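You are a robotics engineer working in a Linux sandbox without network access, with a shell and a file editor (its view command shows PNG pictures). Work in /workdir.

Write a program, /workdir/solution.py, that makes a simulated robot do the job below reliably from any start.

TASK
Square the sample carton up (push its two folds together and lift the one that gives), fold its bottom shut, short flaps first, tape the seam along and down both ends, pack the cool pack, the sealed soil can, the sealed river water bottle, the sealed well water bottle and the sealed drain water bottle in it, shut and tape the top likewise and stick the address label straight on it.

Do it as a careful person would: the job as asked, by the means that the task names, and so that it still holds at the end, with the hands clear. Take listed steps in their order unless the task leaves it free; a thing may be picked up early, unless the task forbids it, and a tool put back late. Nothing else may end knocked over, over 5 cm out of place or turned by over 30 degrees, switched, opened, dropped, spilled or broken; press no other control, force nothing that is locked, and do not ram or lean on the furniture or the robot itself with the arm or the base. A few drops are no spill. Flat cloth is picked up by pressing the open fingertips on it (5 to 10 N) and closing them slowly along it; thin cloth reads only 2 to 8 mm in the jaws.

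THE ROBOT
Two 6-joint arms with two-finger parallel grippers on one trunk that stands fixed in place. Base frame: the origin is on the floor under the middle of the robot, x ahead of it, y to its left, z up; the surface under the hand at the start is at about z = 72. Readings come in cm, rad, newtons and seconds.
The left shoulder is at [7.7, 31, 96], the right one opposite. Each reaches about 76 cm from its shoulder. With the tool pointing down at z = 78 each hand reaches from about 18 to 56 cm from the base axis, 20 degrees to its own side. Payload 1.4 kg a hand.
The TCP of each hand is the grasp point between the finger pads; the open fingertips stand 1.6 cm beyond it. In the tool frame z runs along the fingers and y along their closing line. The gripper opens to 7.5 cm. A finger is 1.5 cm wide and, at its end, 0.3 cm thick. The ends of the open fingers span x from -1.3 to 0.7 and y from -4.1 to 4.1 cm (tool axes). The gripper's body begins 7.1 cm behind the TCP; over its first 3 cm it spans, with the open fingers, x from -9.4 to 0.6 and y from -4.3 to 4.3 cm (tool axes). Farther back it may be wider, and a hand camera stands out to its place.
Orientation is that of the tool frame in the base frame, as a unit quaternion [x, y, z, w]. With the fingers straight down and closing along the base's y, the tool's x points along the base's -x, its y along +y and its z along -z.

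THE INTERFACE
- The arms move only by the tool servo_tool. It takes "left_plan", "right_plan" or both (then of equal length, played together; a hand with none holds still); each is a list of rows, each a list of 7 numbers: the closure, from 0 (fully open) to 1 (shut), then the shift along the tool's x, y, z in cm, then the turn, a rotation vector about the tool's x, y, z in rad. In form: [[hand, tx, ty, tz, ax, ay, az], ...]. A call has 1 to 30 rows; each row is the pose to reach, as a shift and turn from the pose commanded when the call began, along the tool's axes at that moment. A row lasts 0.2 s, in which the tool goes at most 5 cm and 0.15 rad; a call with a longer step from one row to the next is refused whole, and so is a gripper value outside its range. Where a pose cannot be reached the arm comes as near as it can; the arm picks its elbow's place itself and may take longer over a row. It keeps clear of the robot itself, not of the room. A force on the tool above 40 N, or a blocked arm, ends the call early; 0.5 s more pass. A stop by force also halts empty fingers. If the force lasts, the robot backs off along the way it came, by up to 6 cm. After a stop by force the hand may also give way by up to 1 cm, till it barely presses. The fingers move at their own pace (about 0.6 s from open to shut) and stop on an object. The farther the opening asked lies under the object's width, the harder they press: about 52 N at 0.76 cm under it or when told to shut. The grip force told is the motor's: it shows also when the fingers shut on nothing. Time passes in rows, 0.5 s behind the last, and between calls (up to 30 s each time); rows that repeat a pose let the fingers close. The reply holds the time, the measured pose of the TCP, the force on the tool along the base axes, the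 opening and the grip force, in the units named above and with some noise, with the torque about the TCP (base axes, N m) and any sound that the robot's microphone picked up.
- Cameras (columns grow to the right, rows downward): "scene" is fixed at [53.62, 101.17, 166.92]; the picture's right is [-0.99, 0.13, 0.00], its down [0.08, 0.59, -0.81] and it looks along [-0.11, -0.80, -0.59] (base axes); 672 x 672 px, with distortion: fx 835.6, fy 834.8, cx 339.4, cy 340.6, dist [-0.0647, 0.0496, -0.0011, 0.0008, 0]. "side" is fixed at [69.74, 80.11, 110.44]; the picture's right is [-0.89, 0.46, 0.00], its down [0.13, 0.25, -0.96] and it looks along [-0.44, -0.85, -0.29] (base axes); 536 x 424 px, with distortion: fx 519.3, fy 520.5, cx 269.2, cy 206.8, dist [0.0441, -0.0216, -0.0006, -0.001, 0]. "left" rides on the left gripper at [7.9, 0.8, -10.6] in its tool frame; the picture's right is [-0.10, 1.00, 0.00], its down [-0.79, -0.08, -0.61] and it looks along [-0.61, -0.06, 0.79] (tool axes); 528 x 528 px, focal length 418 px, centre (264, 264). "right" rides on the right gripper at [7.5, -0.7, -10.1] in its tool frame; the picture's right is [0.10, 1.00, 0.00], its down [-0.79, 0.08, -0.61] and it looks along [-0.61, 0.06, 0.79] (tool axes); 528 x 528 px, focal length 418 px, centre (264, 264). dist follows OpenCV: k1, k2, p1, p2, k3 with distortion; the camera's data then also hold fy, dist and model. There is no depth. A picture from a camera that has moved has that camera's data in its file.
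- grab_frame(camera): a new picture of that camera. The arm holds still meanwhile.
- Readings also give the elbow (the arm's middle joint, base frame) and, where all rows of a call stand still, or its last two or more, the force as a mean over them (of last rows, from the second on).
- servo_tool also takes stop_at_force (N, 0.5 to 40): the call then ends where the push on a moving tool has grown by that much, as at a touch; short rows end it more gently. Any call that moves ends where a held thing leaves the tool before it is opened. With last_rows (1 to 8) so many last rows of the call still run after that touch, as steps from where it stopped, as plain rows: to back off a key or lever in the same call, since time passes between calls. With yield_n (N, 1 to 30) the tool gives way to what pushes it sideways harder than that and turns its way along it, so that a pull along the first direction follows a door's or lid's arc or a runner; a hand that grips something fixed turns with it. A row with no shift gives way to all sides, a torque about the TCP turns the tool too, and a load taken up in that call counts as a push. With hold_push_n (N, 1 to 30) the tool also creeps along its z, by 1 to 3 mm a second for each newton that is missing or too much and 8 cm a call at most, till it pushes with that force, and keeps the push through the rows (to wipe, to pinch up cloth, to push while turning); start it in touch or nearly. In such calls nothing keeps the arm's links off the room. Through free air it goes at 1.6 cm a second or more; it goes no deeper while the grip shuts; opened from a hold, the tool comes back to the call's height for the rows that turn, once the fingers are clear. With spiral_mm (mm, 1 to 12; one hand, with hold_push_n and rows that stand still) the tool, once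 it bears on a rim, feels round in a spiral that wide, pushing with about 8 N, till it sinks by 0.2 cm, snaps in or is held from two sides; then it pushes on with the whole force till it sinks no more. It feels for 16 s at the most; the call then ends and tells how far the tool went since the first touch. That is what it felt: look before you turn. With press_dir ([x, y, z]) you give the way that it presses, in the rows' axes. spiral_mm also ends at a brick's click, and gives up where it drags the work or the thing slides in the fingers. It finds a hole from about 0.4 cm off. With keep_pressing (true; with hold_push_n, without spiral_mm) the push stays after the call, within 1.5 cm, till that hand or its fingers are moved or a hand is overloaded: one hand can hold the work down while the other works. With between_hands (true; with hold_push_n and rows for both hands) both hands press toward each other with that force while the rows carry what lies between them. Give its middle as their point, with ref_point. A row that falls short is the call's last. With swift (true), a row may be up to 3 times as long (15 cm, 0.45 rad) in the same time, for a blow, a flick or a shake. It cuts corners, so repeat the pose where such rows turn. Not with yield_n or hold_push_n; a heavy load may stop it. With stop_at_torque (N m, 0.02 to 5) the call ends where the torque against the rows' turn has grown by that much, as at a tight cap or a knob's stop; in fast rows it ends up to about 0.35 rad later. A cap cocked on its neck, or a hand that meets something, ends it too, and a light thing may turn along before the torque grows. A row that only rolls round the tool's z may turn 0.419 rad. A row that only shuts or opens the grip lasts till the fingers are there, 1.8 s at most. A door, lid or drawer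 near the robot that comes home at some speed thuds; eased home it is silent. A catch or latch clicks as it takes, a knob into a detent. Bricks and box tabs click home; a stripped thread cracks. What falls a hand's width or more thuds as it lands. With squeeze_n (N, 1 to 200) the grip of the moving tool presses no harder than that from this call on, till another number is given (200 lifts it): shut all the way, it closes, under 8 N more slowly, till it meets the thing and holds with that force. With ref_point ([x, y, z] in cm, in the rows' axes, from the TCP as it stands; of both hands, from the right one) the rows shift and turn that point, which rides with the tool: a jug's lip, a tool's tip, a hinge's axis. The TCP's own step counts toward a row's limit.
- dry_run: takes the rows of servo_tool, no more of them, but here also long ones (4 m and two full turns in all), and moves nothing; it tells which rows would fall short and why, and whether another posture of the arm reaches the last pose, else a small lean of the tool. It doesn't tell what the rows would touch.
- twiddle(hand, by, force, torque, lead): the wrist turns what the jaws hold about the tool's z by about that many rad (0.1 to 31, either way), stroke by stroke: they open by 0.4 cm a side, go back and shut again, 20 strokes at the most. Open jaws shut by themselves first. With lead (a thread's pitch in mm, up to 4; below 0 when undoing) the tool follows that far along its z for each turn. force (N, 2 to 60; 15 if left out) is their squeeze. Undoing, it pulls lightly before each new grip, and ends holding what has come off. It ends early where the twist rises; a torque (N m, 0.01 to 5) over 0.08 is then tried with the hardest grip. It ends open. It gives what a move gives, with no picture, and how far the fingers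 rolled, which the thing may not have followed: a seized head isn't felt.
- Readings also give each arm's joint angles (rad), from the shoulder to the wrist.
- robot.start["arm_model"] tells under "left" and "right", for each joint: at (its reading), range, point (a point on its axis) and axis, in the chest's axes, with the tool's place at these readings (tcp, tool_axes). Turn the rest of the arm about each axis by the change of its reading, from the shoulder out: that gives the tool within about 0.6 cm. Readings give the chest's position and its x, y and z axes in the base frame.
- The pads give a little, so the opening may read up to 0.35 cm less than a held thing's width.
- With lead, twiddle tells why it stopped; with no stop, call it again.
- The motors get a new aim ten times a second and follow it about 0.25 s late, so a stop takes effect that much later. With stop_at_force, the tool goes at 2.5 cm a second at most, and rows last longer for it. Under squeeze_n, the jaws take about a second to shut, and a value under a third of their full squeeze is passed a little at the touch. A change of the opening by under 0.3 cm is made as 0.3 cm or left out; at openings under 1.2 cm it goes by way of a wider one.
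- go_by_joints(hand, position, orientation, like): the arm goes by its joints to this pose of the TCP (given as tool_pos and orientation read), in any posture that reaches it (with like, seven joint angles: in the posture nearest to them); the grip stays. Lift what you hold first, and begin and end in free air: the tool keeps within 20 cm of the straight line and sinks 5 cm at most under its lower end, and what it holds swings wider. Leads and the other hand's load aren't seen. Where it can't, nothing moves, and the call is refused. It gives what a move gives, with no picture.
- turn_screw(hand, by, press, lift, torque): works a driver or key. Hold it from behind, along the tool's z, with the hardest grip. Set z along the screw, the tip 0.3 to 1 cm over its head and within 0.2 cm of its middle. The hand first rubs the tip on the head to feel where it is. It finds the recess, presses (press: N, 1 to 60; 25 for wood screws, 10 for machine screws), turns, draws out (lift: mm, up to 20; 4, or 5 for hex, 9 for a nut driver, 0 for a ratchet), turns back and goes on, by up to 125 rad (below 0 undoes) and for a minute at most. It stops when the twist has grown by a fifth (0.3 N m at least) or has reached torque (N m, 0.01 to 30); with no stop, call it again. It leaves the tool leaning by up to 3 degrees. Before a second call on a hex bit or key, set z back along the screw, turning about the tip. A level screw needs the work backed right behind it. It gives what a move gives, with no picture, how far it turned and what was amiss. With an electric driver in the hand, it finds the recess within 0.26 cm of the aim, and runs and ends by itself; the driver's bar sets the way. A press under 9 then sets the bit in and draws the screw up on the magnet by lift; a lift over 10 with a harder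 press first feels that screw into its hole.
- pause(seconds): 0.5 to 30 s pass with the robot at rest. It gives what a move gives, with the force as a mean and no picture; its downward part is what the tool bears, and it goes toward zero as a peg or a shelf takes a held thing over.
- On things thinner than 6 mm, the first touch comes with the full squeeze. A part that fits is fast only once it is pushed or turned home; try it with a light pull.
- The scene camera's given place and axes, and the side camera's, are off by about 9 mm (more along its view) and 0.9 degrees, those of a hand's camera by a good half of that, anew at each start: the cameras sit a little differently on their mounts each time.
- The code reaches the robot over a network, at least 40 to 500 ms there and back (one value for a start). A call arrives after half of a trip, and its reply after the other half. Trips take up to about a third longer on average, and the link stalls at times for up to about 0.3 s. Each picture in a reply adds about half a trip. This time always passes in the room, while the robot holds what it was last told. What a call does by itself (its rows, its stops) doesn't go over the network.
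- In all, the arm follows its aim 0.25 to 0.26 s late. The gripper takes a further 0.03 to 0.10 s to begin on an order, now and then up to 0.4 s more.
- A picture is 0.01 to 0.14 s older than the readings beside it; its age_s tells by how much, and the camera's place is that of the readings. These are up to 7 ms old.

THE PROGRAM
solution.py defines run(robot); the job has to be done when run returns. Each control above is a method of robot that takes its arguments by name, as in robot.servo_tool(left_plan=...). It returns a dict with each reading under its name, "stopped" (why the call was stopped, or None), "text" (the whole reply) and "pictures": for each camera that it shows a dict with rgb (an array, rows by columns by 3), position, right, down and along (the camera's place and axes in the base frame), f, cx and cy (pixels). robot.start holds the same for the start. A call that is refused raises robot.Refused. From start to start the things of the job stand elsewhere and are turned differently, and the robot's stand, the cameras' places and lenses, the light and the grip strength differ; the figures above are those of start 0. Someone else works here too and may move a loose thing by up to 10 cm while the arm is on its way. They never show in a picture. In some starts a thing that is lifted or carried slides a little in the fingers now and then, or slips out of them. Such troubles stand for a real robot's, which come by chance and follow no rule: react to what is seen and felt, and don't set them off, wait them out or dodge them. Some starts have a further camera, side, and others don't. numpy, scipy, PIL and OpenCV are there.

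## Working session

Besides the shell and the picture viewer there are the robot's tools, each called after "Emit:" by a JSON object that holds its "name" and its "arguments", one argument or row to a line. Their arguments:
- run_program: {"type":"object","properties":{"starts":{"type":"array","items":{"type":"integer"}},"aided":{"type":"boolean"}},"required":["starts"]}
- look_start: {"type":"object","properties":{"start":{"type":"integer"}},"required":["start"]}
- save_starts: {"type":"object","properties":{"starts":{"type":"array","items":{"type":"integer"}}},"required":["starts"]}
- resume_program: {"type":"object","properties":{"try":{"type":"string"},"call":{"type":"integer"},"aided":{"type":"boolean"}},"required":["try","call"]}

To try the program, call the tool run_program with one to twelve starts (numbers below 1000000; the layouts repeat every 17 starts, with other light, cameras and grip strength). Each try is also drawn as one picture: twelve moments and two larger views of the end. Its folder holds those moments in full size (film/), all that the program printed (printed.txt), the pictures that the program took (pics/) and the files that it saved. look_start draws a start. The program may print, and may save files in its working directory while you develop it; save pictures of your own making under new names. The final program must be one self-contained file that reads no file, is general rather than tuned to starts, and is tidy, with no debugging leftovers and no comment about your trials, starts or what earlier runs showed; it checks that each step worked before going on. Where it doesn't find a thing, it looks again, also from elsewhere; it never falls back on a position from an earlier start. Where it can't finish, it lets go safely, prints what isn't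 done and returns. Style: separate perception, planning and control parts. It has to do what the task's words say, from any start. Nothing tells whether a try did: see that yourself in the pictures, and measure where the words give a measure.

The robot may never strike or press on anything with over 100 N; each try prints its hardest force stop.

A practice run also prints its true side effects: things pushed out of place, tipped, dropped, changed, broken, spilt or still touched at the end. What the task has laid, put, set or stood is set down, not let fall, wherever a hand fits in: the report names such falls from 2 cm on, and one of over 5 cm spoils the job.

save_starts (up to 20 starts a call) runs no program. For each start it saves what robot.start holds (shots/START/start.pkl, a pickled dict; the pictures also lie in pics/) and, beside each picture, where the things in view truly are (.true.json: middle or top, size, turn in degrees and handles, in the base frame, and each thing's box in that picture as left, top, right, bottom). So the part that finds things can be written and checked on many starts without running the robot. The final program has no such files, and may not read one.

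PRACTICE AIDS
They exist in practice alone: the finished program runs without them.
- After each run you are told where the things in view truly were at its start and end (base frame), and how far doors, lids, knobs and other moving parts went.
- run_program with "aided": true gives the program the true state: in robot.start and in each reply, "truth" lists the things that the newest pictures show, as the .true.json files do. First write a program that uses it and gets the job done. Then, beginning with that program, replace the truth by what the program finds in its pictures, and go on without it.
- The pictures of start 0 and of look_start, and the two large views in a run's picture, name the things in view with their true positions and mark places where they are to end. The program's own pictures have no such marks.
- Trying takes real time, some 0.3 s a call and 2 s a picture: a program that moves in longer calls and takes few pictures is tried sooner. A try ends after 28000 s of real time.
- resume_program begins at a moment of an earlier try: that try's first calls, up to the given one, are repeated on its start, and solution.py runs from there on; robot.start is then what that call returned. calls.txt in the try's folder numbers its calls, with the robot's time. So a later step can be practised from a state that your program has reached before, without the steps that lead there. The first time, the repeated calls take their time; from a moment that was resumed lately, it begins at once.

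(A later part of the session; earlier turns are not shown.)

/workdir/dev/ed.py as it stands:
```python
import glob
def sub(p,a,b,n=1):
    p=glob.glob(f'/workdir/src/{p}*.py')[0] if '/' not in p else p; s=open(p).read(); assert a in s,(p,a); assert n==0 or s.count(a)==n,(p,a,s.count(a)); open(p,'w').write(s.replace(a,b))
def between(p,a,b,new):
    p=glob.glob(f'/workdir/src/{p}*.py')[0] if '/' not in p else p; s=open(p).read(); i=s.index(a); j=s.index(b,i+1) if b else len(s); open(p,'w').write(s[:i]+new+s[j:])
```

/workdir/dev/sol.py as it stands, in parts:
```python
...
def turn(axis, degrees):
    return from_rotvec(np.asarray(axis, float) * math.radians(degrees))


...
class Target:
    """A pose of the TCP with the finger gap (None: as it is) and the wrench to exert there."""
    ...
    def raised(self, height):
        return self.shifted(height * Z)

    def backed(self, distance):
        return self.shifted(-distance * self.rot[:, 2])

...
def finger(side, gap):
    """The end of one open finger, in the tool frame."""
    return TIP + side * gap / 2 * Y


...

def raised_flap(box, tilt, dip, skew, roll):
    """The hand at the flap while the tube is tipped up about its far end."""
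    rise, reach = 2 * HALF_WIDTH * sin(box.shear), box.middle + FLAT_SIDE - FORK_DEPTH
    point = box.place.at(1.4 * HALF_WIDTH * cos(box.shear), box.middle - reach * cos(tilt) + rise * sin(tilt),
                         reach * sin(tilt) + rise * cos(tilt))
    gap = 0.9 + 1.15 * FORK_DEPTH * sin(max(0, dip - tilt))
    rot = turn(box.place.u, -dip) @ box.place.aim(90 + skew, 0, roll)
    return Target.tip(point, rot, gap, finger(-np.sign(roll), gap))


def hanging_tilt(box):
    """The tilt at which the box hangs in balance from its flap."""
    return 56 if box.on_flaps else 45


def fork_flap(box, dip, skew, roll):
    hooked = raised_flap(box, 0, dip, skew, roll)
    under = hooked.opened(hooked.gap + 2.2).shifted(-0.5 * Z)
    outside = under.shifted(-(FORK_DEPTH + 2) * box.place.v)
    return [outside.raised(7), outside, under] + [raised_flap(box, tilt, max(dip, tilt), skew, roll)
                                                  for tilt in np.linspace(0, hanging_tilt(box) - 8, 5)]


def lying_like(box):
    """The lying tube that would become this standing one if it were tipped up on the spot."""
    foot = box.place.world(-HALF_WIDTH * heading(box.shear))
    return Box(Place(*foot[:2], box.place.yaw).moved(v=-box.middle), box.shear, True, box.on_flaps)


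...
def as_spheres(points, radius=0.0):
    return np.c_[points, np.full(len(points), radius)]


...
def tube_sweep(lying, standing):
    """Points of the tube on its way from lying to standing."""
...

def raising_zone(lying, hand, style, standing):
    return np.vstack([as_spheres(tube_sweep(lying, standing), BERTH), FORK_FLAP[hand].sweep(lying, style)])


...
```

View /workdir/tmp/z.png

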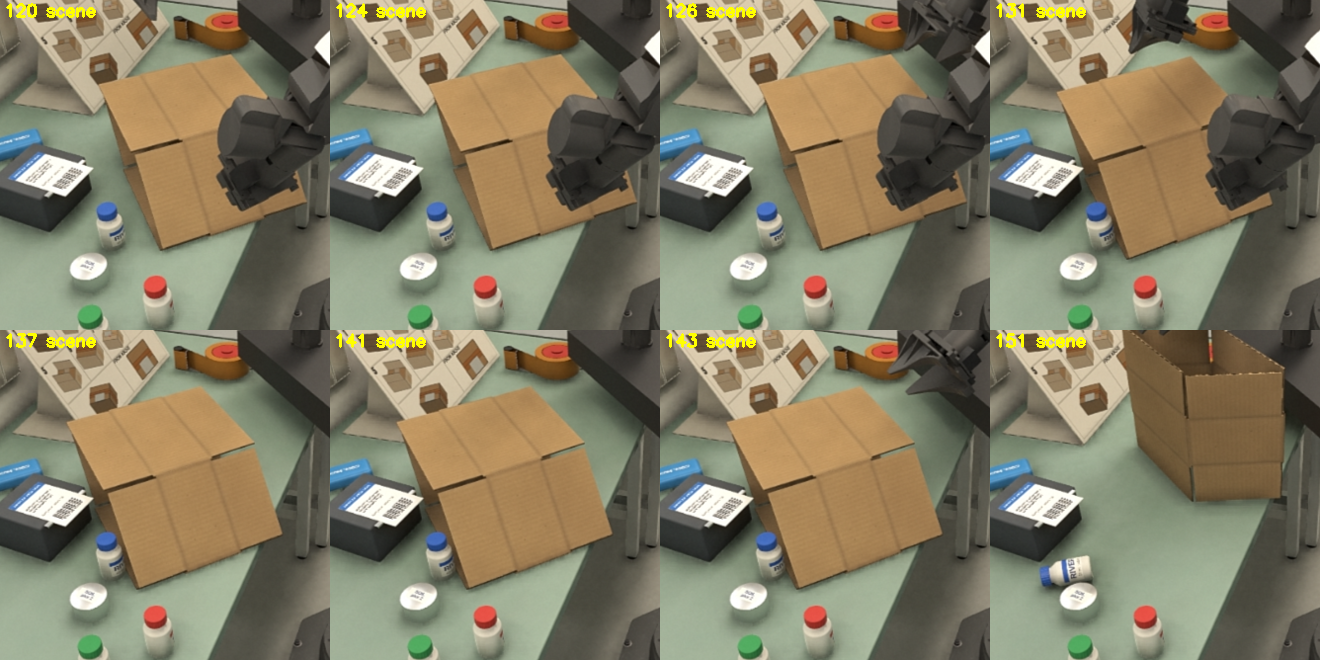

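```bash
cd /workdir/dev; python3 - <<'EOF'
from ed import *
between('f_','def raised_flap(box','def hanging_tilt','''def raised_flap(box, tilt, dip, skew, roll, slack=0.0):
    """The hand at the flap while the tube is tipped up about its far end; the flap's edge lies over the lower finger."""
    rise, reach, slant = 2 * HALF_WIDTH * sin(box.shear), box.middle + FLAT_SIDE, max(0, dip - tilt)
    edge = box.place.at(1.4 * HALF_WIDTH * cos(box.shear), box.middle - reach * cos(tilt) + rise * sin(tilt),
                        reach * sin(tilt) + rise * cos(tilt))
    depth, rot = FORK_DEPTH - slant / 60, turn(box.place.u, -dip) @ box.place.aim(90 + skew, 0, roll)
    gap = min(FULL_GAP, 0.9 + 1.25 * depth * sin(slant) / cos(slant) + 1.3 * slack)
    return Target.tip(edge + depth * rot[:, 2], rot, gap, finger(np.sign(roll), gap - 2 * slack - 0.4))


''')
between('f_','    hooked = raised_flap(box, 0','def lying_like','''    under = raised_flap(box, 0, dip, skew, roll, slack=1.3)
    lifts = [raised_flap(box, tilt, max(dip, tilt), skew, roll) for tilt in np.linspace(0, hanging_tilt(box) - 8, 5)]
    return [under.backed(5.5).raised(4), under.backed(5.5), under] + lifts


''')
sub('g_layout','''def raising_zone(lying, hand, style, standing):
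    return np.vstack([as_spheres(tube_sweep(lying, standing), BERTH), FORK_FLAP''','''def raising_zone(lying, hand, style, standing, berth=BERTH):
    return np.vstack([as_spheres(tube_sweep(lying, standing), berth), FORK_FLAP''')
EOF
cat ../src/o_turn.py; sed -n '/checkpoint .* 7 tape/,$p' ../runs/109_start7/log.txt | grep -v "look_at\|park\|withdraw\|let_go" | cut -c1-190 | head -50
```

```text
class Turner(Taper):
    """Turning the carton over between both hands."""

    SQUEEZE, CARTON_WEIGHT = 5.0, 1.0

    def lay_on_side(self):
        """Lift the box between two fingertips, so that it swings from its flaps onto its far wall."""
        hands, box = self.hands, self.world.carton
        styles = {hand: self.style(TURN_OVER[hand], box, work=swing_of(box)) for hand in HANDS}

        def clamp(place, stop, off=0.0, squeeze=0.0, lift=0.0):
            return {hand: pivot(place, hand, *stop, *styles[hand]).shifted(sign * off * place.u)
                    .pushing(lift * Z - sign * squeeze * place.u) for hand, sign in OUTWARD.items()}

        start, top, end = SWING
        self.approach(**clamp(box.place, start, off=4.5))
        self.confirm_box(*HANDS)
        hands.move(1.2, **clamp(box.place, start, off=1.5))
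        hands.settle(*HANDS, within=0.3)
        hands.move(CREEP, **clamp(box.place, start))
        hands.move(ramp=0.7, **clamp(box.place, start, squeeze=self.SQUEEZE))
        for place, stop in ((box.place, top), (self.work, np.add(end, (0, 1)))):
            self.check_clamp()
            hands.move(0.5, 3, rest=3, **clamp(place, stop, squeeze=self.SQUEEZE, lift=self.CARTON_WEIGHT / 2))
        hands.move(CREEP, **clamp(self.work, np.add(end, (0, -0.3)), squeeze=self.SQUEEZE))
        hands.move(ramp=0.7, **clamp(self.work, end))
        felt = after_swing(self.work.moved(v=sum(map(hands.lag, HANDS)) @ self.work.v / 2))
        hands.move(0.8, **clamp(self.work, end, off=4.5))
        self.world.carton = felt
        seen = self.find_box(1, 2, or_else=[box])
        if not seen.lying:
            raise Setback('the carton has not swung round')
        if seen.place.distance(felt.place) < 2:
            self.world.carton = seen.at(seen.place.toward(felt.place, 0.5))

    def set_upright(self):
        """Stand the lying box on its shut bottom at the work place."""
        lying, standing = self.world.carton, Box(self.work, 90, on_flaps=False)
        self.park(LEFT)
        self.raise_by_flap(RIGHT, standing, *self.style(RAISE_BOX[RIGHT], (lying, standing)))
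        if self.find_box(1, 6, or_else=[lying]).lying:
            raise Setback('the carton does not stand')

    def turn_over(self):
        if self.world.carton.on_flaps:
            self.lay_on_side()
        if self.world.carton.lying:
            self.set_upright()

    def check_clamp(self):
        lag = self.hands.lag(RIGHT) - self.hands.lag(LEFT)
        if abs(lag @ self.world.carton.place.u) > 2.5 or norm(lag) > 4:
            raise Setback('the carton is not between the hands')
== checkpoint 279 7 tape the bottom  cpu=3 t=696
#281 approach:2256 L 26,-1,84 e-0.3,0.1,-0.3 a0 g0.0 
#282 approach:2256 R 44,-29,84 e-0.1,-0.3,0.1 a1 g0.0 
#286 lay_on_side:3038 L 27,-4,84 e-0.1,-0.1,0.1 a0 g0.0 | R 43,-26,84 e-0.3,-0.1,-0.2 a1 g0.0 
#287 lay_on_side:3039 R 43,-26,84 e0.1,-0.1,0.0 a0 g0.0 
#288 lay_on_side:3040 L 28,-5,84 e-0.2,-0.1,-0.0 a0 g0.0 | R 42,-25,84 e-0.1,-0.0,-0.1 a0 g0.0 
#289 lay_on_side:3041 L 28,-5,84 e-0.1,-0.2,0.0 a0 g0.0 F3,-4,0 | R 42,-25,84 e-0.2,0.2,-0.0 a1 g0.0 F-3,4,0 
   T [31.1, -17.4, 85.2] yaw -56 tilt 90 |
#290 lay_on_side:3044 L 31,-3,90 e-0.1,-0.2,0.0 a0 g0.0 F3,-4,0 | R 45,-23,90 e-0.1,0.2,-0.1 a1 g0.0 F-3,4,0 
   T [37.9, -12.9, 93.2] yaw -56 tilt 167 |
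#291 lay_on_side:3044 L 35,1,85 e-0.2,-0.2,-0.1 a0 g0.0 F3,-4,0 | R 47,-20,85 e-0.3,0.3,0.3 a1 g0.0 F-3,4,0 
   T [41.1, -9.2, 88.9] yaw -60 tilt 178 |
#292 lay_on_side:3045 L 35,1,84 e0.1,-0.4,0.5 a2 g0.0 F3,-4,0 | R 47,-20,84 e0.2,0.2,0.6 a1 g0.0 F-3,4,0 
   T [41.5, -9.4, 88.5] yaw -59 tilt 180 |
#293 lay_on_side:3046 L 35,1,84 e-0.5,0.1,-0.3 a1 g0.0 | R 47,-20,84 e-0.0,0.2,0.3 a1 g0.0 
#294 lay_on_side:3048 L 33,5,84 e-0.2,-0.0,-0.1 a0 g0.0 | R 49,-24,84 e0.3,-0.1,0.4 a1 g0.0 
   box  [ 41.7  -9.6 -59.4  92.7   5.6  -4.7   1.2   7.7] err [ 0.3 -0.4  0.6  4.5  5.6 -4.7  1.2  7.7] (np.float64(0.9275766016713092), 2)
#300 approach:2256 R 29,-16,96 e-0.1,0.0,-0.2 a1 g5.6 
#303 raise_by_flap:2676 R 45,-7,94 e0.0,0.2,0.1 a0 g0.9 
   T [51.8, -3.1, 88.0] yaw -59 tilt 141 |
#304 raise_by_flap:2677 R 45,-7,94 e0.0,0.2,0.1 a0 g0.3 
   T [52.0, -3.0, 88.2] yaw -60 tilt 142 |
#305 raise_by_flap:2681 R 45,-7,90 e-0.0,-0.0,0.1 a0 g0.3 
   T [45.8, -6.6, 79.2] yaw -60 tilt 97 | Ft=4
#306 raise_by_flap:2682 R 45,-7,90 e0.1,0.0,0.1 a1 g1.9 
   T [45.1, -7.1, 77.2] yaw -61 tilt 90 | Ft=2
#307 raise_by_flap:2684 R 47,-6,94 e-0.2,0.1,-0.3 a1 g3.5 
   box  [ 42.6  -9.4 -59.8  93.1   1.2 -17.8   5.9  13.7] err [ -2.6  -2.4   1.2   4.9   1.2 -17.8   5.9  13.7] (np.float64(0.8451178451178452), 2)
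Setback while trying to turn the box over: the carton does not stand
   box  [ 42.7  -9.4 -59.9  91.9   5.8 -22.4   6.2  18.5] err [ -2.5  -2.4   1.1   3.7   5.8 -22.4   6.2  18.5] (np.float64(0.7619047619047619), 2)
#321 approach:2256 R 28,-17,96 e-0.2,-0.2,-0.2 a1 g5.6 
#322 approach:2256 R 30,-16,96 e-0.1,-0.1,-0.2 a1 g5.6 
#325 raise_by_flap:2676 R 46,-7,94 e-0.1,-0.1,0.0 a0 g0.9 
   T [49.9, -3.7, 77.2] yaw -57 tilt 90 |
#326 raise_by_flap:2677 R 46,-7,94 e-0.0,-0.1,0.1 a0 g0.0 
Setback while trying to turn the box over: the flap is not in the fingers
   box  [ 47.3  -5.4 -56.5  89.8  -0.3 -20.2   4.9   4.6] err [ -2.6  -1.7   0.5   1.6  -0.3 -20.2   4.9   4.6] (np.float64(0.8815028901734104), 2)
#338 approach:2256 R 31,-15,95 e-0.2,-0.0,0.0 a0 g5.6 
#339 approach:2256 R 36,-13,96 e-0.1,-0.1,-0.2 a1 g5.6 
#342 raise_by_flap:2676 R 50,-3,94 e-0.1,0.0,0.1 a0 g0.9 
   T [54.4, -0.8, 77.2] yaw -57 tilt 90 |
#343 raise_by_flap:2677 R 50,-3,94 e-0.1,0.0,0.0 a0 g0.0 
Setback while trying to turn the box over: the flap is not in the fingers
   box  [ 51.1  -2.1 -56.3  87.8  -2.3 -21.3   6.7   9.3] err [ -3.3  -1.3   0.7  -0.4  -2.3 -21.3   6.7   9.3] (np.float64(0.784741144414169), 2)
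#354 approach:2256 R 40,-10,96 e-0.3,-0.1,-0.2 a0 g5.6 
#357 raise_by_flap:2676 R 54,-0,94 e-0.2,-0.1,0.1 a0 g0.9 
   T [58.5, 2.0, 77.2] yaw -57 tilt 90 | Bt=1
#358 raise_by_flap:2677 R 54,-0,94 e-0.2,-0.1,0.0 a0 g0.0 
Setback while trying to turn the box over: the flap is not in the fingers
   off tape [0.9 0.9 1.4]
```

```bash
cd /workdir; wc -l src/*.py; cat dev/build; cat dev/todo.py; ls dev; ls | head -50
```

```text
   221 src/a_geometry.py
   129 src/b_robot.py
   249 src/b_things.py
   215 src/c_control.py
   435 src/d_perception.py
   178 src/e_planning.py
   374 src/f_motions.py
    75 src/g_gun.py
   203 src/g_layout.py
   139 src/h_items.py
   246 src/j_worker.py
    99 src/k_items.py
   154 src/l_erect.py
   159 src/m_fold.py
   195 src/n_tape.py
    55 src/o_turn.py
    65 src/p_label.py
    92 src/z_job.py
  3283 total
#!/bin/bash
# builds dev/sol.py from src; "build final" also writes solution.py
cat /workdir/src/[a-z]_*.py > /workdir/dev/sol.py
if [ "$1" = final ]; then cp /workdir/dev/sol.py /workdir/solution.py; else cp /workdir/dev/stub.py /workdir/solution.py; fi
python3 -m py_compile /workdir/dev/sol.py
python3 /workdir/dev/dups.py
from devrun import *
STOP=None
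def things(j): print('   off',*[f'{t.name[:5]}{off(t)}' for t in j.world.things() if isinstance(t,Thing) and norm(np.nan_to_num(off(t))*[1,1,.2])>1.3])
_step,_fb,_find,_let=Job.take_step,Worker.find_box,Worker.find,Job.let_go
def take_step(j,name,step):
    S.watch=2<=j.steps_done<=11 and j.steps_done!=8; t=time.process_time()
    ok=_step(j,name,step)
    if j.steps_done==0: print({k[:5]:np.round(v,2).tolist() for k,v in j.scores.items()},j.residual)
    if j.steps_done==1 and ok: print('F',j.flat_place.moved(8).numbers,'W',j.work.numbers,'gun',j.world.gun.place.numbers,j.world.gun_home.numbers)
    if j.steps_done in (6,11) and ok: ends(j)
    if j.steps_done==12: print(j.hold,j.scores.get('peeled'))
    if j.steps_done==13: snap(); print(S.truth['address label'],j.world.carton.numbers)
    things(j); j.steps_done+=ok; checkpoint(f'{j.steps_done} {name} {"" if ok else "FAILED"} cpu={time.process_time()-t:.0f}'); j.steps_done-=ok
    if j.steps_done+1==STOP: raise Done
    return ok
def ends(j):
    b=j.world.carton; out=[]
    for hand,s in ((RIGHT,1),(LEFT,-1)):
        arm=j.arms[hand]; c=b.place.at(s*END_U,0,b.top-4); n=s*b.place.u
        q,seen,eyes=sample_views(arm,j.eyes.mount(hand),c[None],(18,30),j.world.solids(),j.hands.spheres(OTHER[hand]),3000)
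        x,y,_=np.moveaxis(image_points(arm,j.eyes.mount(hand),q,c[None]),-1,0)
        sc=unit(eyes-c)@n-3*((abs(x[:,0])>.4)|(y[:,0]<-.4)|(y[:,0]>-.1))
        j.travel(hand,q[sc.argmax()],FULL_GAP); p=j.eyes.take(hand); rgb=S.reply['pictures'][hand]['rgb']; j.park(hand)
        vv,hh=np.meshgrid(np.arange(-9,9,.05),np.arange(1,-11,-.05)); P=b.place.world(np.dstack([0*vv+s*END_U,s*vv,b.top+hh]))
        px=p.project(P); px=(px[0] if isinstance(px,tuple) else px).astype(np.float32)
        im=cv2.remap(np.ascontiguousarray(rgb[...,::-1]),px[...,0],px[...,1],cv2.INTER_LINEAR)
        for d in range(0,11): cv2.line(im,(0,20+20*d),(25 if d%5==0 else 12,20+20*d),(0,255,255),1)
        out.append(im)
    cv2.imwrite(f'ends{j.steps_done+1}.png',np.hstack(out))
def find_box(j,*a,**k):
    try: return _fb(j,*a,**k)
    finally:
        try: boxerr()
        except Exception as e: print('   box ?',e)
def find(j,t,*a,**k):
    try: return _find(j,t,*a,**k)
    finally: print('   find',t.name,t.place.numbers,'err',off(t),np.round(j.scores.get(t.name,0),2).tolist())
def let_go(j): snap(); return _let(j)
Job.take_step,Worker.find_box,Worker.find,Job.let_go=take_step,find_box,find,let_go
def main(j):
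    w=j.world
    if os.path.exists('/workdir/dev/once.py'): exec(open('/workdir/dev/once.py').read(),{**globals(),'j':j,'w':w,'hands':j.hands})
    j.run()
__pycache__
arm.py
at.py
base.py
build
col.py
crop.py
ctl.py
devrun.py
dry.py
dups.py
ed.py
exp.py
fold.py
gun.py
kin.py
lg
lq
mont.py
resume.txt
sol.py
stub.py
summ
todo.py
todo_main.py
dev
pics
runs
shots
solution.py
src
start0
tmp
```

```bash
cd /workdir; cat src/l_erect.py
```

```text
AJAR = 28                                # a tube that is sheared flatter than this can't be stood up


class Erector(Packer):
    """From the flat carton to the square tube, standing bottom up."""

    def style(self, motion, subject, **conditions):
        """The best style for a motion among the things as they stand."""
        solids = self.world.solids(self.world.carton)
        (style,), (room,) = motion.rate(self.arms[motion.hand], subject, solids, **conditions)
        if room < -1:
            raise Setback('no room for the hand')
        return style

    def way(self, motion, subject, **conditions):
        return motion.way(subject, *self.style(motion, subject, **conditions))

    def slide_flat(self, goal):
        """Slide the flat carton to a place under a fingertip of each hand."""
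        hands, world, flat = self.hands, self.world, self.world.carton
        for _ in range(5):
            if flat.place.moved(8).distance(goal.moved(8)) < 1.2 and abs(wrap(flat.place.yaw - goal.yaw)) < 4:
                return
            path, ways = slide_path(world, goal), None
            for count in (9, 5) if path else ():
                ways = ways or plan_slide(world, self.arms, path[:count], world.solids(flat))
            if not ways:
                raise Setback('no way to slide the carton')
            self.approach(**{hand: way[0].raised(5) for hand, way in ways.items()})
            self.confirm(flat, *HANDS)
            hands.move(**{hand: way[0].raised(1.2) for hand, way in ways.items()})
            hands.move(CREEP, ramp=0.7, **{hand: [way[0], way[0].pushing(-4 * Z)] for hand, way in ways.items()})
            hands.move(1.2, **{hand: [b.pushing(2.2 * unit(b.pos - a.pos + 1e-6) - 4 * Z) for a, b in zip(way, way[1:])]
                               for hand, way in ways.items()})
            hands.move(**{hand: [way[-1], way[-1].raised(7)] for hand, way in ways.items()})
            flat.place = path[len(ways[LEFT]) - 1]
            self.find(flat)

    def pop_open(self, flat, start):
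        """Press the right fold against the left fingertip and lift it. Returns the carton's place if it gave.

        Only a push near the seam between the two layers opens the carton; a lower one clamps it shut.
        """
        hands = self.hands
        hands.skim(RIGHT, start, -8 * flat.u)
        touch = Target.tip(hands.pose(RIGHT).point(), start.rot)
        flat, lifted = flat.moved(flat.local(touch.point())[0] - 0.2 - FLAT_ENDS[1]), touch.raised(2.5)
        hands.move(0.5, right=[touch.pushing(-3 * flat.u), lifted.pushing(-5 * flat.u)])
        if hands.lag(RIGHT) @ flat.u > -1.2:
            hands.move(0.6, right=[lifted.pushing(-16 * flat.u), prising(flat, 22, start.rot),
                                           prising(flat, 38, start.rot)])
            if norm(hands.pose(RIGHT).point() - flat.at(FLAT_ENDS[0])) < 38.1:
                return flat
            hands.move(0.6, right=[lifted.pushing(-3 * flat.u), touch.pushing(-3 * flat.u)])
        else:
            hands.move(0.6, right=lifted.shifted(2 * flat.u))
        hands.move(0.6, right=touch.shifted(2 * flat.u + 0.5 * Z))
        return None

    def prise_flat(self, stop, lift):
        """Set a fingertip on the table beyond each fold and make the right fold give. Returns the carton's place."""
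        hands, flat = self.hands, self.world.flat.place
        self.approach(left=stop[0], right=lift[0])
        self.confirm(self.world.flat, *HANDS)
        hands.move(1.0, left=stop[1].raised(1.3), right=lift[1].raised(1.3))
        hands.move(CREEP, left=stop[1].raised(-0.6), right=lift[1].raised(-0.6))
        floor, rot = hands.pose(RIGHT).point()[2], lift[0].rot
        hands.move(CREEP, left=stop[1].shifted(hands.lag(LEFT) - 0.9 * Z), right=lift[1].raised(floor - TABLE_Z + 1.2))
        for height in (0.84, 0.98, 0.7, 0.9, 0.6):
            opened = self.pop_open(flat, Target.tip([*hands.targets[RIGHT].point()[:2], floor + height], rot))
            if opened:
                return opened
        raise Setback('the fold does not give')

    def reach_folds(self, stop, rot):
        """Set a fingertip at each fold of a tube that is only ajar."""
        hands, tube = self.hands, self.world.carton
        self.approach(left=stop[0], right=Target.tip(fold_arc(tube.place, tube.shear, 19) + 3 * Z, rot, 0))
        self.confirm_box(*HANDS)
        hands.move(1.0, left=stop[1].raised(1.3), right=Target.tip(fold_arc(tube.place, tube.shear, 18), rot))
        hands.move(CREEP, left=stop[1].raised(-0.9), right=prising(tube.place, tube.shear, rot).slack())

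    def square_up(self):
        """Push the carton's folds together and lift the right one, till the tube stays open."""
        hands, carton = self.hands, self.world.carton
        stop, lift = self.way(STOP_FOLD, carton.place), self.way(LIFT_FOLD, carton.place)
        rot = lift[0].rot
        if carton is self.world.flat:
            place, reached = self.prise_flat(stop, lift), 38
        else:
            place, reached = carton.place, carton.shear
            self.reach_folds(stop, rot)
        self.world.carton = Box(place, TUBE_SHEAR, lying=True)
        hands.move(1.0, right=[prising(place, angle, rot) for angle in np.linspace(reached + 12, 110, 5)])
        back = [(angle, 15.9) for angle in range(100, 49, -10)] + [(42, 17.5), (40, 21)]
        hands.move(1.0, right=[Target.tip(fold_arc(place, *stop), rot) for stop in back])
        hands.move(left=[stop[1].raised(2), stop[0].raised(8).shifted(-3 * place.u)],
                   right=Target.tip(fold_arc(place, 45, 27), rot))

    def open_carton(self):
        world = self.world
        if world.carton is world.flat:
            self.slide_flat(self.flat_place)
        if world.carton is world.flat or world.carton.lying and world.carton.shear < AJAR:
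            self.square_up()
            if self.find_box(15, 3).shear < AJAR:
                raise Setback('the carton has closed again')

    def stand_up(self):
        """Stand the lying tube on its top flaps at the work place."""
        self.open_carton()
        lying = self.world.carton
        if lying.lying:
            room, hand, style, standing = plan_raising(self.arms, lying, self.holding_place(), self.world.solids(lying))
            if room < -1:
                raise Setback('no room to stand the carton up')
            self.raise_by_flap(hand, standing, *style)
            if self.find_box(15, 8, or_else=[lying]).lying:
                raise Setback('the carton does not stand')

    def raise_by_flap(self, hand, standing, dip, skew, roll):
        """Lift the lying carton by its uppermost flap, carry it to its place and set it down on end."""
        hands, lying = self.hands, self.world.carton
        fork = fork_flap(lying, dip, skew, roll)
        self.approach(**{hand: fork[0]})
        self.confirm_box(hand)
        hands.move(1.2, **{hand: fork[1:]})
        hands.grip(hand, 0)
        if hands.gap(hand) < 0.12:
            raise Setback('the flap is not in the fingers')
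        self.world.carton = standing
        hands.move(1.5, 5, **{hand: carry_tube(lying, standing, skew, roll)})
        hands.grip(hand, 2.0)
        upright = raised_flap(lying_like(standing), 88, 72, skew, roll).opened(3.5)
        hands.move(1.0, **{hand: [upright, upright.raised(FORK_DEPTH + 3)]})

    def holding_place(self):
        return plan_holding(self.world, self.arms, self.work)[0]

    def hold_square(self):
        """Pinch both short flaps and pull the tube square."""
        hands, box, place = self.hands, self.world.carton, self.holding_place()
        self.approach(**{hand: pinch_end(box, hand).opened(5).backed(PINCH_HOVER) for hand in HANDS})
        self.confirm_box(*HANDS)
        hands.move(1.2, **{hand: pinch_end(box, hand).opened(5) for hand in HANDS})
        hands.move(rest=4, **{hand: pinch_end(box, hand) for hand in HANDS})
        if min(map(hands.gap, HANDS)) < 0.12:
            raise Setback('a short flap is not in the fingers')
        stages = [box.at(box.place.toward(place, 0.5), (box.shear + 90) / 2), box.at(place, 90),
                  box.at(place.moved(yaw=-8), 100), box.at(place, 92)]
        hands.move(1.2, 5, **{hand: [pinch_end(stage, hand) for stage in stages] for hand in HANDS})
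        lag = sum(map(hands.lag, HANDS)) / 2
        self.world.carton = box.at(place.moved(v=0.7 * lag @ place.v), 90)
```

```bash
cd /workdir; cat src/j_worker.py
```

```text
# =====================================================================================================
# The job
# =====================================================================================================

OVERVIEWS = {LEFT: [((35, 42, 124), (45, 42)), ((42, 25, 124), (58, 18)), ((36, 14, 124), (38, -2))],
             RIGHT: [((20, -60, 117), (12, -54)), ((38, -38, 124), (45, -40)), ((34, -18, 122), (32, -18))]}


class Worker:
    """The robot with its senses and its map of the table: travelling, looking and finding."""

    def __init__(self, robot):
        self.hands = Hands(robot)
        self.eyes = Eyes(self.hands)
        self.world = World()
        self.arms = self.hands.arms
        self.work = None                        # where the box is worked on
        self.scores = {}

    # ---- travelling

    def travel(self, hand, goal, gap=None, without=()):
        """Take a hand round all obstacles to a target or a posture."""
        hands, arm, exact = self.hands, self.arms[hand], isinstance(goal, Target)
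        if exact:
            gap = goal.gap
            goal, leeway = arm.solve(goal.pos, goal.rot)
            if leeway < 0:
                raise Setback('a pose is out of reach')
        now = hands.targets[hand]
        gap = now.gap if gap is None else gap
        solids, other, widest = self.world.solids(*without), hands.spheres(OTHER[hand]), max(gap, hands.gap(hand))
        route = plan_route(arm, arm.solve(now.pos, now.rot)[0], goal,
                           lambda q: room_left(arm, q, widest, solids, other=other, held=hands.loads[hand].spheres))
        hands.follow(hand, route, gap, 0.6 if hands.loads[hand].weight else 1.0)
        if exact:
            hands.settle(hand)

    def park(self, *hands):
        for hand in hands:
            if np.abs(self.hands.joints(hand) - PARKED).max() > 0.1:
                self.travel(hand, PARKED)

    def approach(self, **targets):
        """Bring hands to their targets; an arm that stands in the way is parked first."""
        for hand, target in targets.items():
            arm = self.arms[hand]
            there = arm.spheres(arm.solve(target.pos, target.rot)[0], target.gap)
            if separation(there, WIDE_RADII, *self.hands.spheres(OTHER[hand])) < (8 if hand in list(targets)[:1] else 1):
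                self.park(OTHER[hand])
            self.travel(hand, target)

    def withdraw(self, hand):
        """Open a pinch and draw the hand back from whatever it touches; a load is only lifted clear."""
        hands, arm, loaded = self.hands, self.arms[hand], self.hands.loads[hand].weight
        if not loaded:
            hands.grip(hand, min(FULL_GAP, max(hands.targets[hand].gap, hands.gap(hand) + 1.6)))
        solids = self.world.solids(*[self.world.gun] * (loaded > 1), *self.world.items * (loaded > 0))
        for back, up in ((0 if loaded else 4.5, 0), (0, 6), (0, 6), (0, 6)):
            if room_left(arm, hands.joints(hand), hands.gap(hand), solids, held=hands.loads[hand].spheres) > 2.5:
                return
            goal = hands.targets[hand].backed(back).raised(up)
            if ease(arm, goal.pos[None], goal.rot[None], goal.gap, [], other=hands.spheres(OTHER[hand]))[0] > -1:
                with suppress(Setback):
                    hands.move(1.0, **{hand: goal})

    # ---- looking

    def overview(self, hand, eye, spot):
        """The easiest posture that puts a hand's camera at `eye`, looking at a spot on the table."""
        arm, (offset, tilt) = self.arms[hand], self.eyes.mount(hand)
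        line = np.array([*spot, TABLE_Z]) - eye
        rot = aim(bearing(line), np.degrees(np.arcsin(-unit(line)[2])), np.arange(0, 360, 10)) @ spin(0, -0.1) @ tilt.T
        pos = eye - rot @ offset
        q = arm.solve(pos, rot)[0]
        return q[(np.minimum(ease(arm, pos, rot, FULL_GAP, []), 4) - 0.3 * np.abs(q[:, 5])).argmax()]

    def look_at(self, hand, points, distances=(25, 38), without=(), unlike=()):
        """A picture from a viewpoint that shows as many of the points as may be, away from earlier ones."""
        arm, points = self.arms[hand], np.atleast_2d(points)
        q, seen, eyes = sample_views(arm, self.eyes.mount(hand), points.mean(0, keepdims=True), distances,
                                     self.world.solids(), self.hands.spheres(OTHER[hand]), 1500)
        if not len(q):
            return None
        x, y, _ = np.moveaxis(image_points(arm, self.eyes.mount(hand), q, points), -1, 0)
        seen = (np.abs(x) < 0.6) & (y > -0.6) & (y < np.where(np.abs(x) < 0.2, 0.3, -0.1))
        seen &= in_sight(eyes, points, self.world.solids(*without))
        score = (4 * seen.mean(1) + unit(eyes - points.mean(0))[:, 2]
                 - norm((q - self.hands.joints(hand)) * JOINT_SWEEP) / 80)
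        for picture in unlike:
            score -= np.maximum(0, 1 - norm(eyes - picture.pos) / 20)
        self.travel(hand, q[score.argmax()], FULL_GAP)
        return self.eyes.take(hand)

    # ---- the first survey

    def survey(self):
        """Calibrate arms and cameras, and map the table."""
        world, pictures = self.world, []
        for views in zip(OVERVIEWS[LEFT], OVERVIEWS[RIGHT]):
            for hand, view in zip(HANDS, views):
                self.hands.follow(hand, [self.hands.joints(hand), self.overview(hand, *view)], FULL_GAP)
                pictures.append(self.eyes.take(hand))
        pictures.append(self.eyes.take('scene'))
        singles = [Survey([picture], (40, 0), 65) for picture in pictures]
        for bottle in world.bottles:
            bottle.place = consensus(bottle, singles)
        world.carton.place = Survey(pictures, (35, -5), 65).search(world.carton, np.arange(-195, -14, 6))[0]
        landmarks = [thing for thing in (world.carton, *world.bottles) if thing.place is not None]
        sightings = self.sight_all(landmarks, pictures)
        calibrate(self.eyes, pictures, sightings)
        self.map_table(pictures)
        spots = np.vstack([world.carton.place.world(cuboid(FLAT_ENDS, (-FLAT_SIDE, FLAT_SIDE), (2,)))]
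                          + [bottle.place.at(0, 0, 8.5) for bottle in world.bottles if bottle.place is not None])
        for hand in HANDS:
            self.park(OTHER[hand])
            for posture in calibration_views(self.arms[hand], self.eyes.mount(hand), spots, world.solids(),
                                             self.hands.spheres(OTHER[hand]), 6):
                self.travel(hand, posture)
                pictures.append(self.eyes.take(hand))
                sightings += self.sight_all(landmarks, pictures[-1:])
        self.park(RIGHT)
        pictures.append(self.eyes.take('scene'))
        self.residual = calibrate(self.eyes, pictures, sightings + self.sight_all(landmarks, pictures[-1:]))
        for hand in HANDS:
            self.hands.adopt(hand)
        for hand in (RIGHT, LEFT, None):
            doubtful = self.map_table(pictures)
            if not doubtful:
                return
            for thing in doubtful if hand else ():
                picture = self.look_at(hand, self.outline_points(thing), (30, 45), (thing,), pictures)
                pictures += [picture] if picture else []
                self.park(hand)
        raise Setback(f'the {doubtful[0].name} is not to be seen')

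    @staticmethod
    def sight_all(things, pictures):
        sightings = [(thing, picture, sight(thing, picture)) for thing in things for picture in pictures]
        return [sighting for sighting in sightings if sighting[2] is not None]

    def map_table(self, pictures):
        """Find the table and all things on it. Returns those that don't show clearly."""
        world, survey = self.world, Survey(pictures, (35, -5), 90)
        world.table = find_table(survey)
        facing = world.table.place.yaw - 90
        cells = np.dstack([survey.points, np.full(survey.points.shape[:2], TABLE_Z)])
        allowed = world.table.inset(cells) > 0
        turns = {world.leaflet: facing + np.arange(-12, 13, 4), world.carton: facing + np.arange(-90, 90, 5)}
        doubtful = []
        for thing in [world.leaflet, world.carton, world.feeder, world.gun, *world.bottles, *world.items[:2]]:
            place, score = survey.search(thing, turns.get(thing), allowed)
            thing.place, quality = measure(thing, place, pictures)
            self.scores[thing.name] = score, quality
            doubtful += [thing] * (not is_clear(score, quality))
            for solid in thing.solids():
                allowed &= solid.distance(cells) > 0
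        return doubtful

    # ---- finding things again

    def search_near(self, thing, pictures, reach=15, turns=36):
        """Where the pictures show a thing that may have been shifted a little, and how clearly."""
        survey = Survey(pictures, thing.place.origin, reach + thing.radius)
        cells = np.dstack([survey.points, np.full(survey.points.shape[:2], TABLE_Z)])
        allowed = norm(cells - thing.place.origin) < reach
        allowed &= clearance(cells[..., None, :] + Z / 2, 0.0, self.world.solids(thing, *self.world.items)) > 0
        return survey.search(thing, thing.place.yaw + np.arange(-turns, turns + 1, 4) if thing.period else None, allowed)

    def outline_points(self, thing):
        corners = np.vstack([solid.centre + (CORNERS * solid.half) @ solid.rot.T for solid in thing.solids()])
        return corners[corners[:, 2] > TABLE_Z + 0.5] + Z

    def views_of(self, thing, distances, hands=HANDS):
        """More and more pictures of a thing: yields all that were taken so far."""
        pictures = [self.eyes.take('scene')]
        for hand in sorted(hands, key=lambda hand: norm(self.arms[hand].base - thing.place.origin)) * 2:
            picture = self.look_at(hand, self.outline_points(thing), distances, (thing,), pictures)
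            if picture:
                pictures.append(picture)
                yield pictures

    def find(self, thing, hands=HANDS):
        """Measure a thing anew; from more viewpoints, and further round, as long as it doesn't show clearly."""
        for pictures in self.views_of(thing, (20 + thing.radius / 2, 32 + thing.radius / 2), hands):
            for reach, turns in ((15, 36), (24, 180)):
                place, score = self.search_near(thing, pictures, reach, turns)
                place, quality = measure(thing, place, pictures)
                self.scores[thing.name] = score, quality
                if is_clear(score, quality):
                    thing.place = place
                    return
        raise Setback(f'the {thing.name} is not to be seen')

    def check_things(self):
        """A glance from the scene camera, to follow whatever has been moved."""
        world, pictures = self.world, [self.eyes.take('scene')]
        for thing in world.loose():
            points = thing.place.world(thing.pattern[0][0])
            shown = in_sight(pictures[0].pos[None], points, world.solids(thing))[0] & (pictures[0].classes_at(points) != HIDDEN)
            if shown.mean() > 0.8 and self.search_near(thing, pictures, 2, 4)[1] < 0.3:
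                place, score = self.search_near(thing, pictures)
                print('MOVED', thing.name, score, place.numbers - thing.place.numbers)
                if score > 0.5:
                    thing.place = place
                self.find(thing)

    def confirm(self, thing, *hands):
        """From where the hands wait: make sure that a thing is still in its place, and measure it once more."""
        pictures = [self.eyes.take(name) for name in ('scene', *hands)]
        (_, anywhere), (_, here) = self.search_near(thing, pictures, 12, 20), self.search_near(thing, pictures, 2, 4)
        self.scores[thing.name] = anywhere, here
        if anywhere > max(here + 0.15, 0.3):
            raise Setback(f'the {thing.name} is not where it was')
        return measure(thing, thing.place, pictures, 0.7)[0]

    def find_box(self, shear=6, flaps=10, hands=HANDS, or_else=()):
        """Measure the opened carton anew; its shear and its flaps may have changed by about so much."""
        world = self.world
        for pictures in self.views_of(world.carton, (36, 50), hands):
            box, quality = locate_box([world.carton, *or_else], pictures, [3, 3, 8, shear] + [flaps] * 4)
            self.scores['box'] = quality, len(pictures)
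            if quality > 0.55:
                world.carton = box
                return box
        raise Setback('the carton is not to be seen as expected')

    def find_carton(self, before):
        """Find the carton after a setback: it may be as it was before the step, as it was to be, or in between."""
        world = self.world
        guesses = [Box(state.place, 4, lying=True) if state is world.flat else state for state in (world.carton, before)]
        world.carton, *others = guesses + [box.at(shear=40) for box in guesses if box.shear < 10]
        box = self.find_box(15 if world.carton.on_flaps else 2, 3 if world.carton.lying else 15, or_else=others)
        if box.lying and box.shear < 9:
            world.carton, world.flat.place = world.flat, box.place
            self.find(world.flat)

    def confirm_box(self, *hands, flaps=0):
        """From where the hands wait: make sure that the carton is still in its place."""
        box = self.world.carton
        seen, _ = locate_box([box], [self.eyes.take(name) for name in ('scene', *hands)], [3, 3, 6, 0] + [flaps] * 4)
        self.scores['box'] = seen.numbers - box.numbers
        if seen.place.distance(box.place) > 1.8 or abs(seen.place.yaw - box.place.yaw) > 7:
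            raise Setback('the carton is not where it was')
        return seen
```

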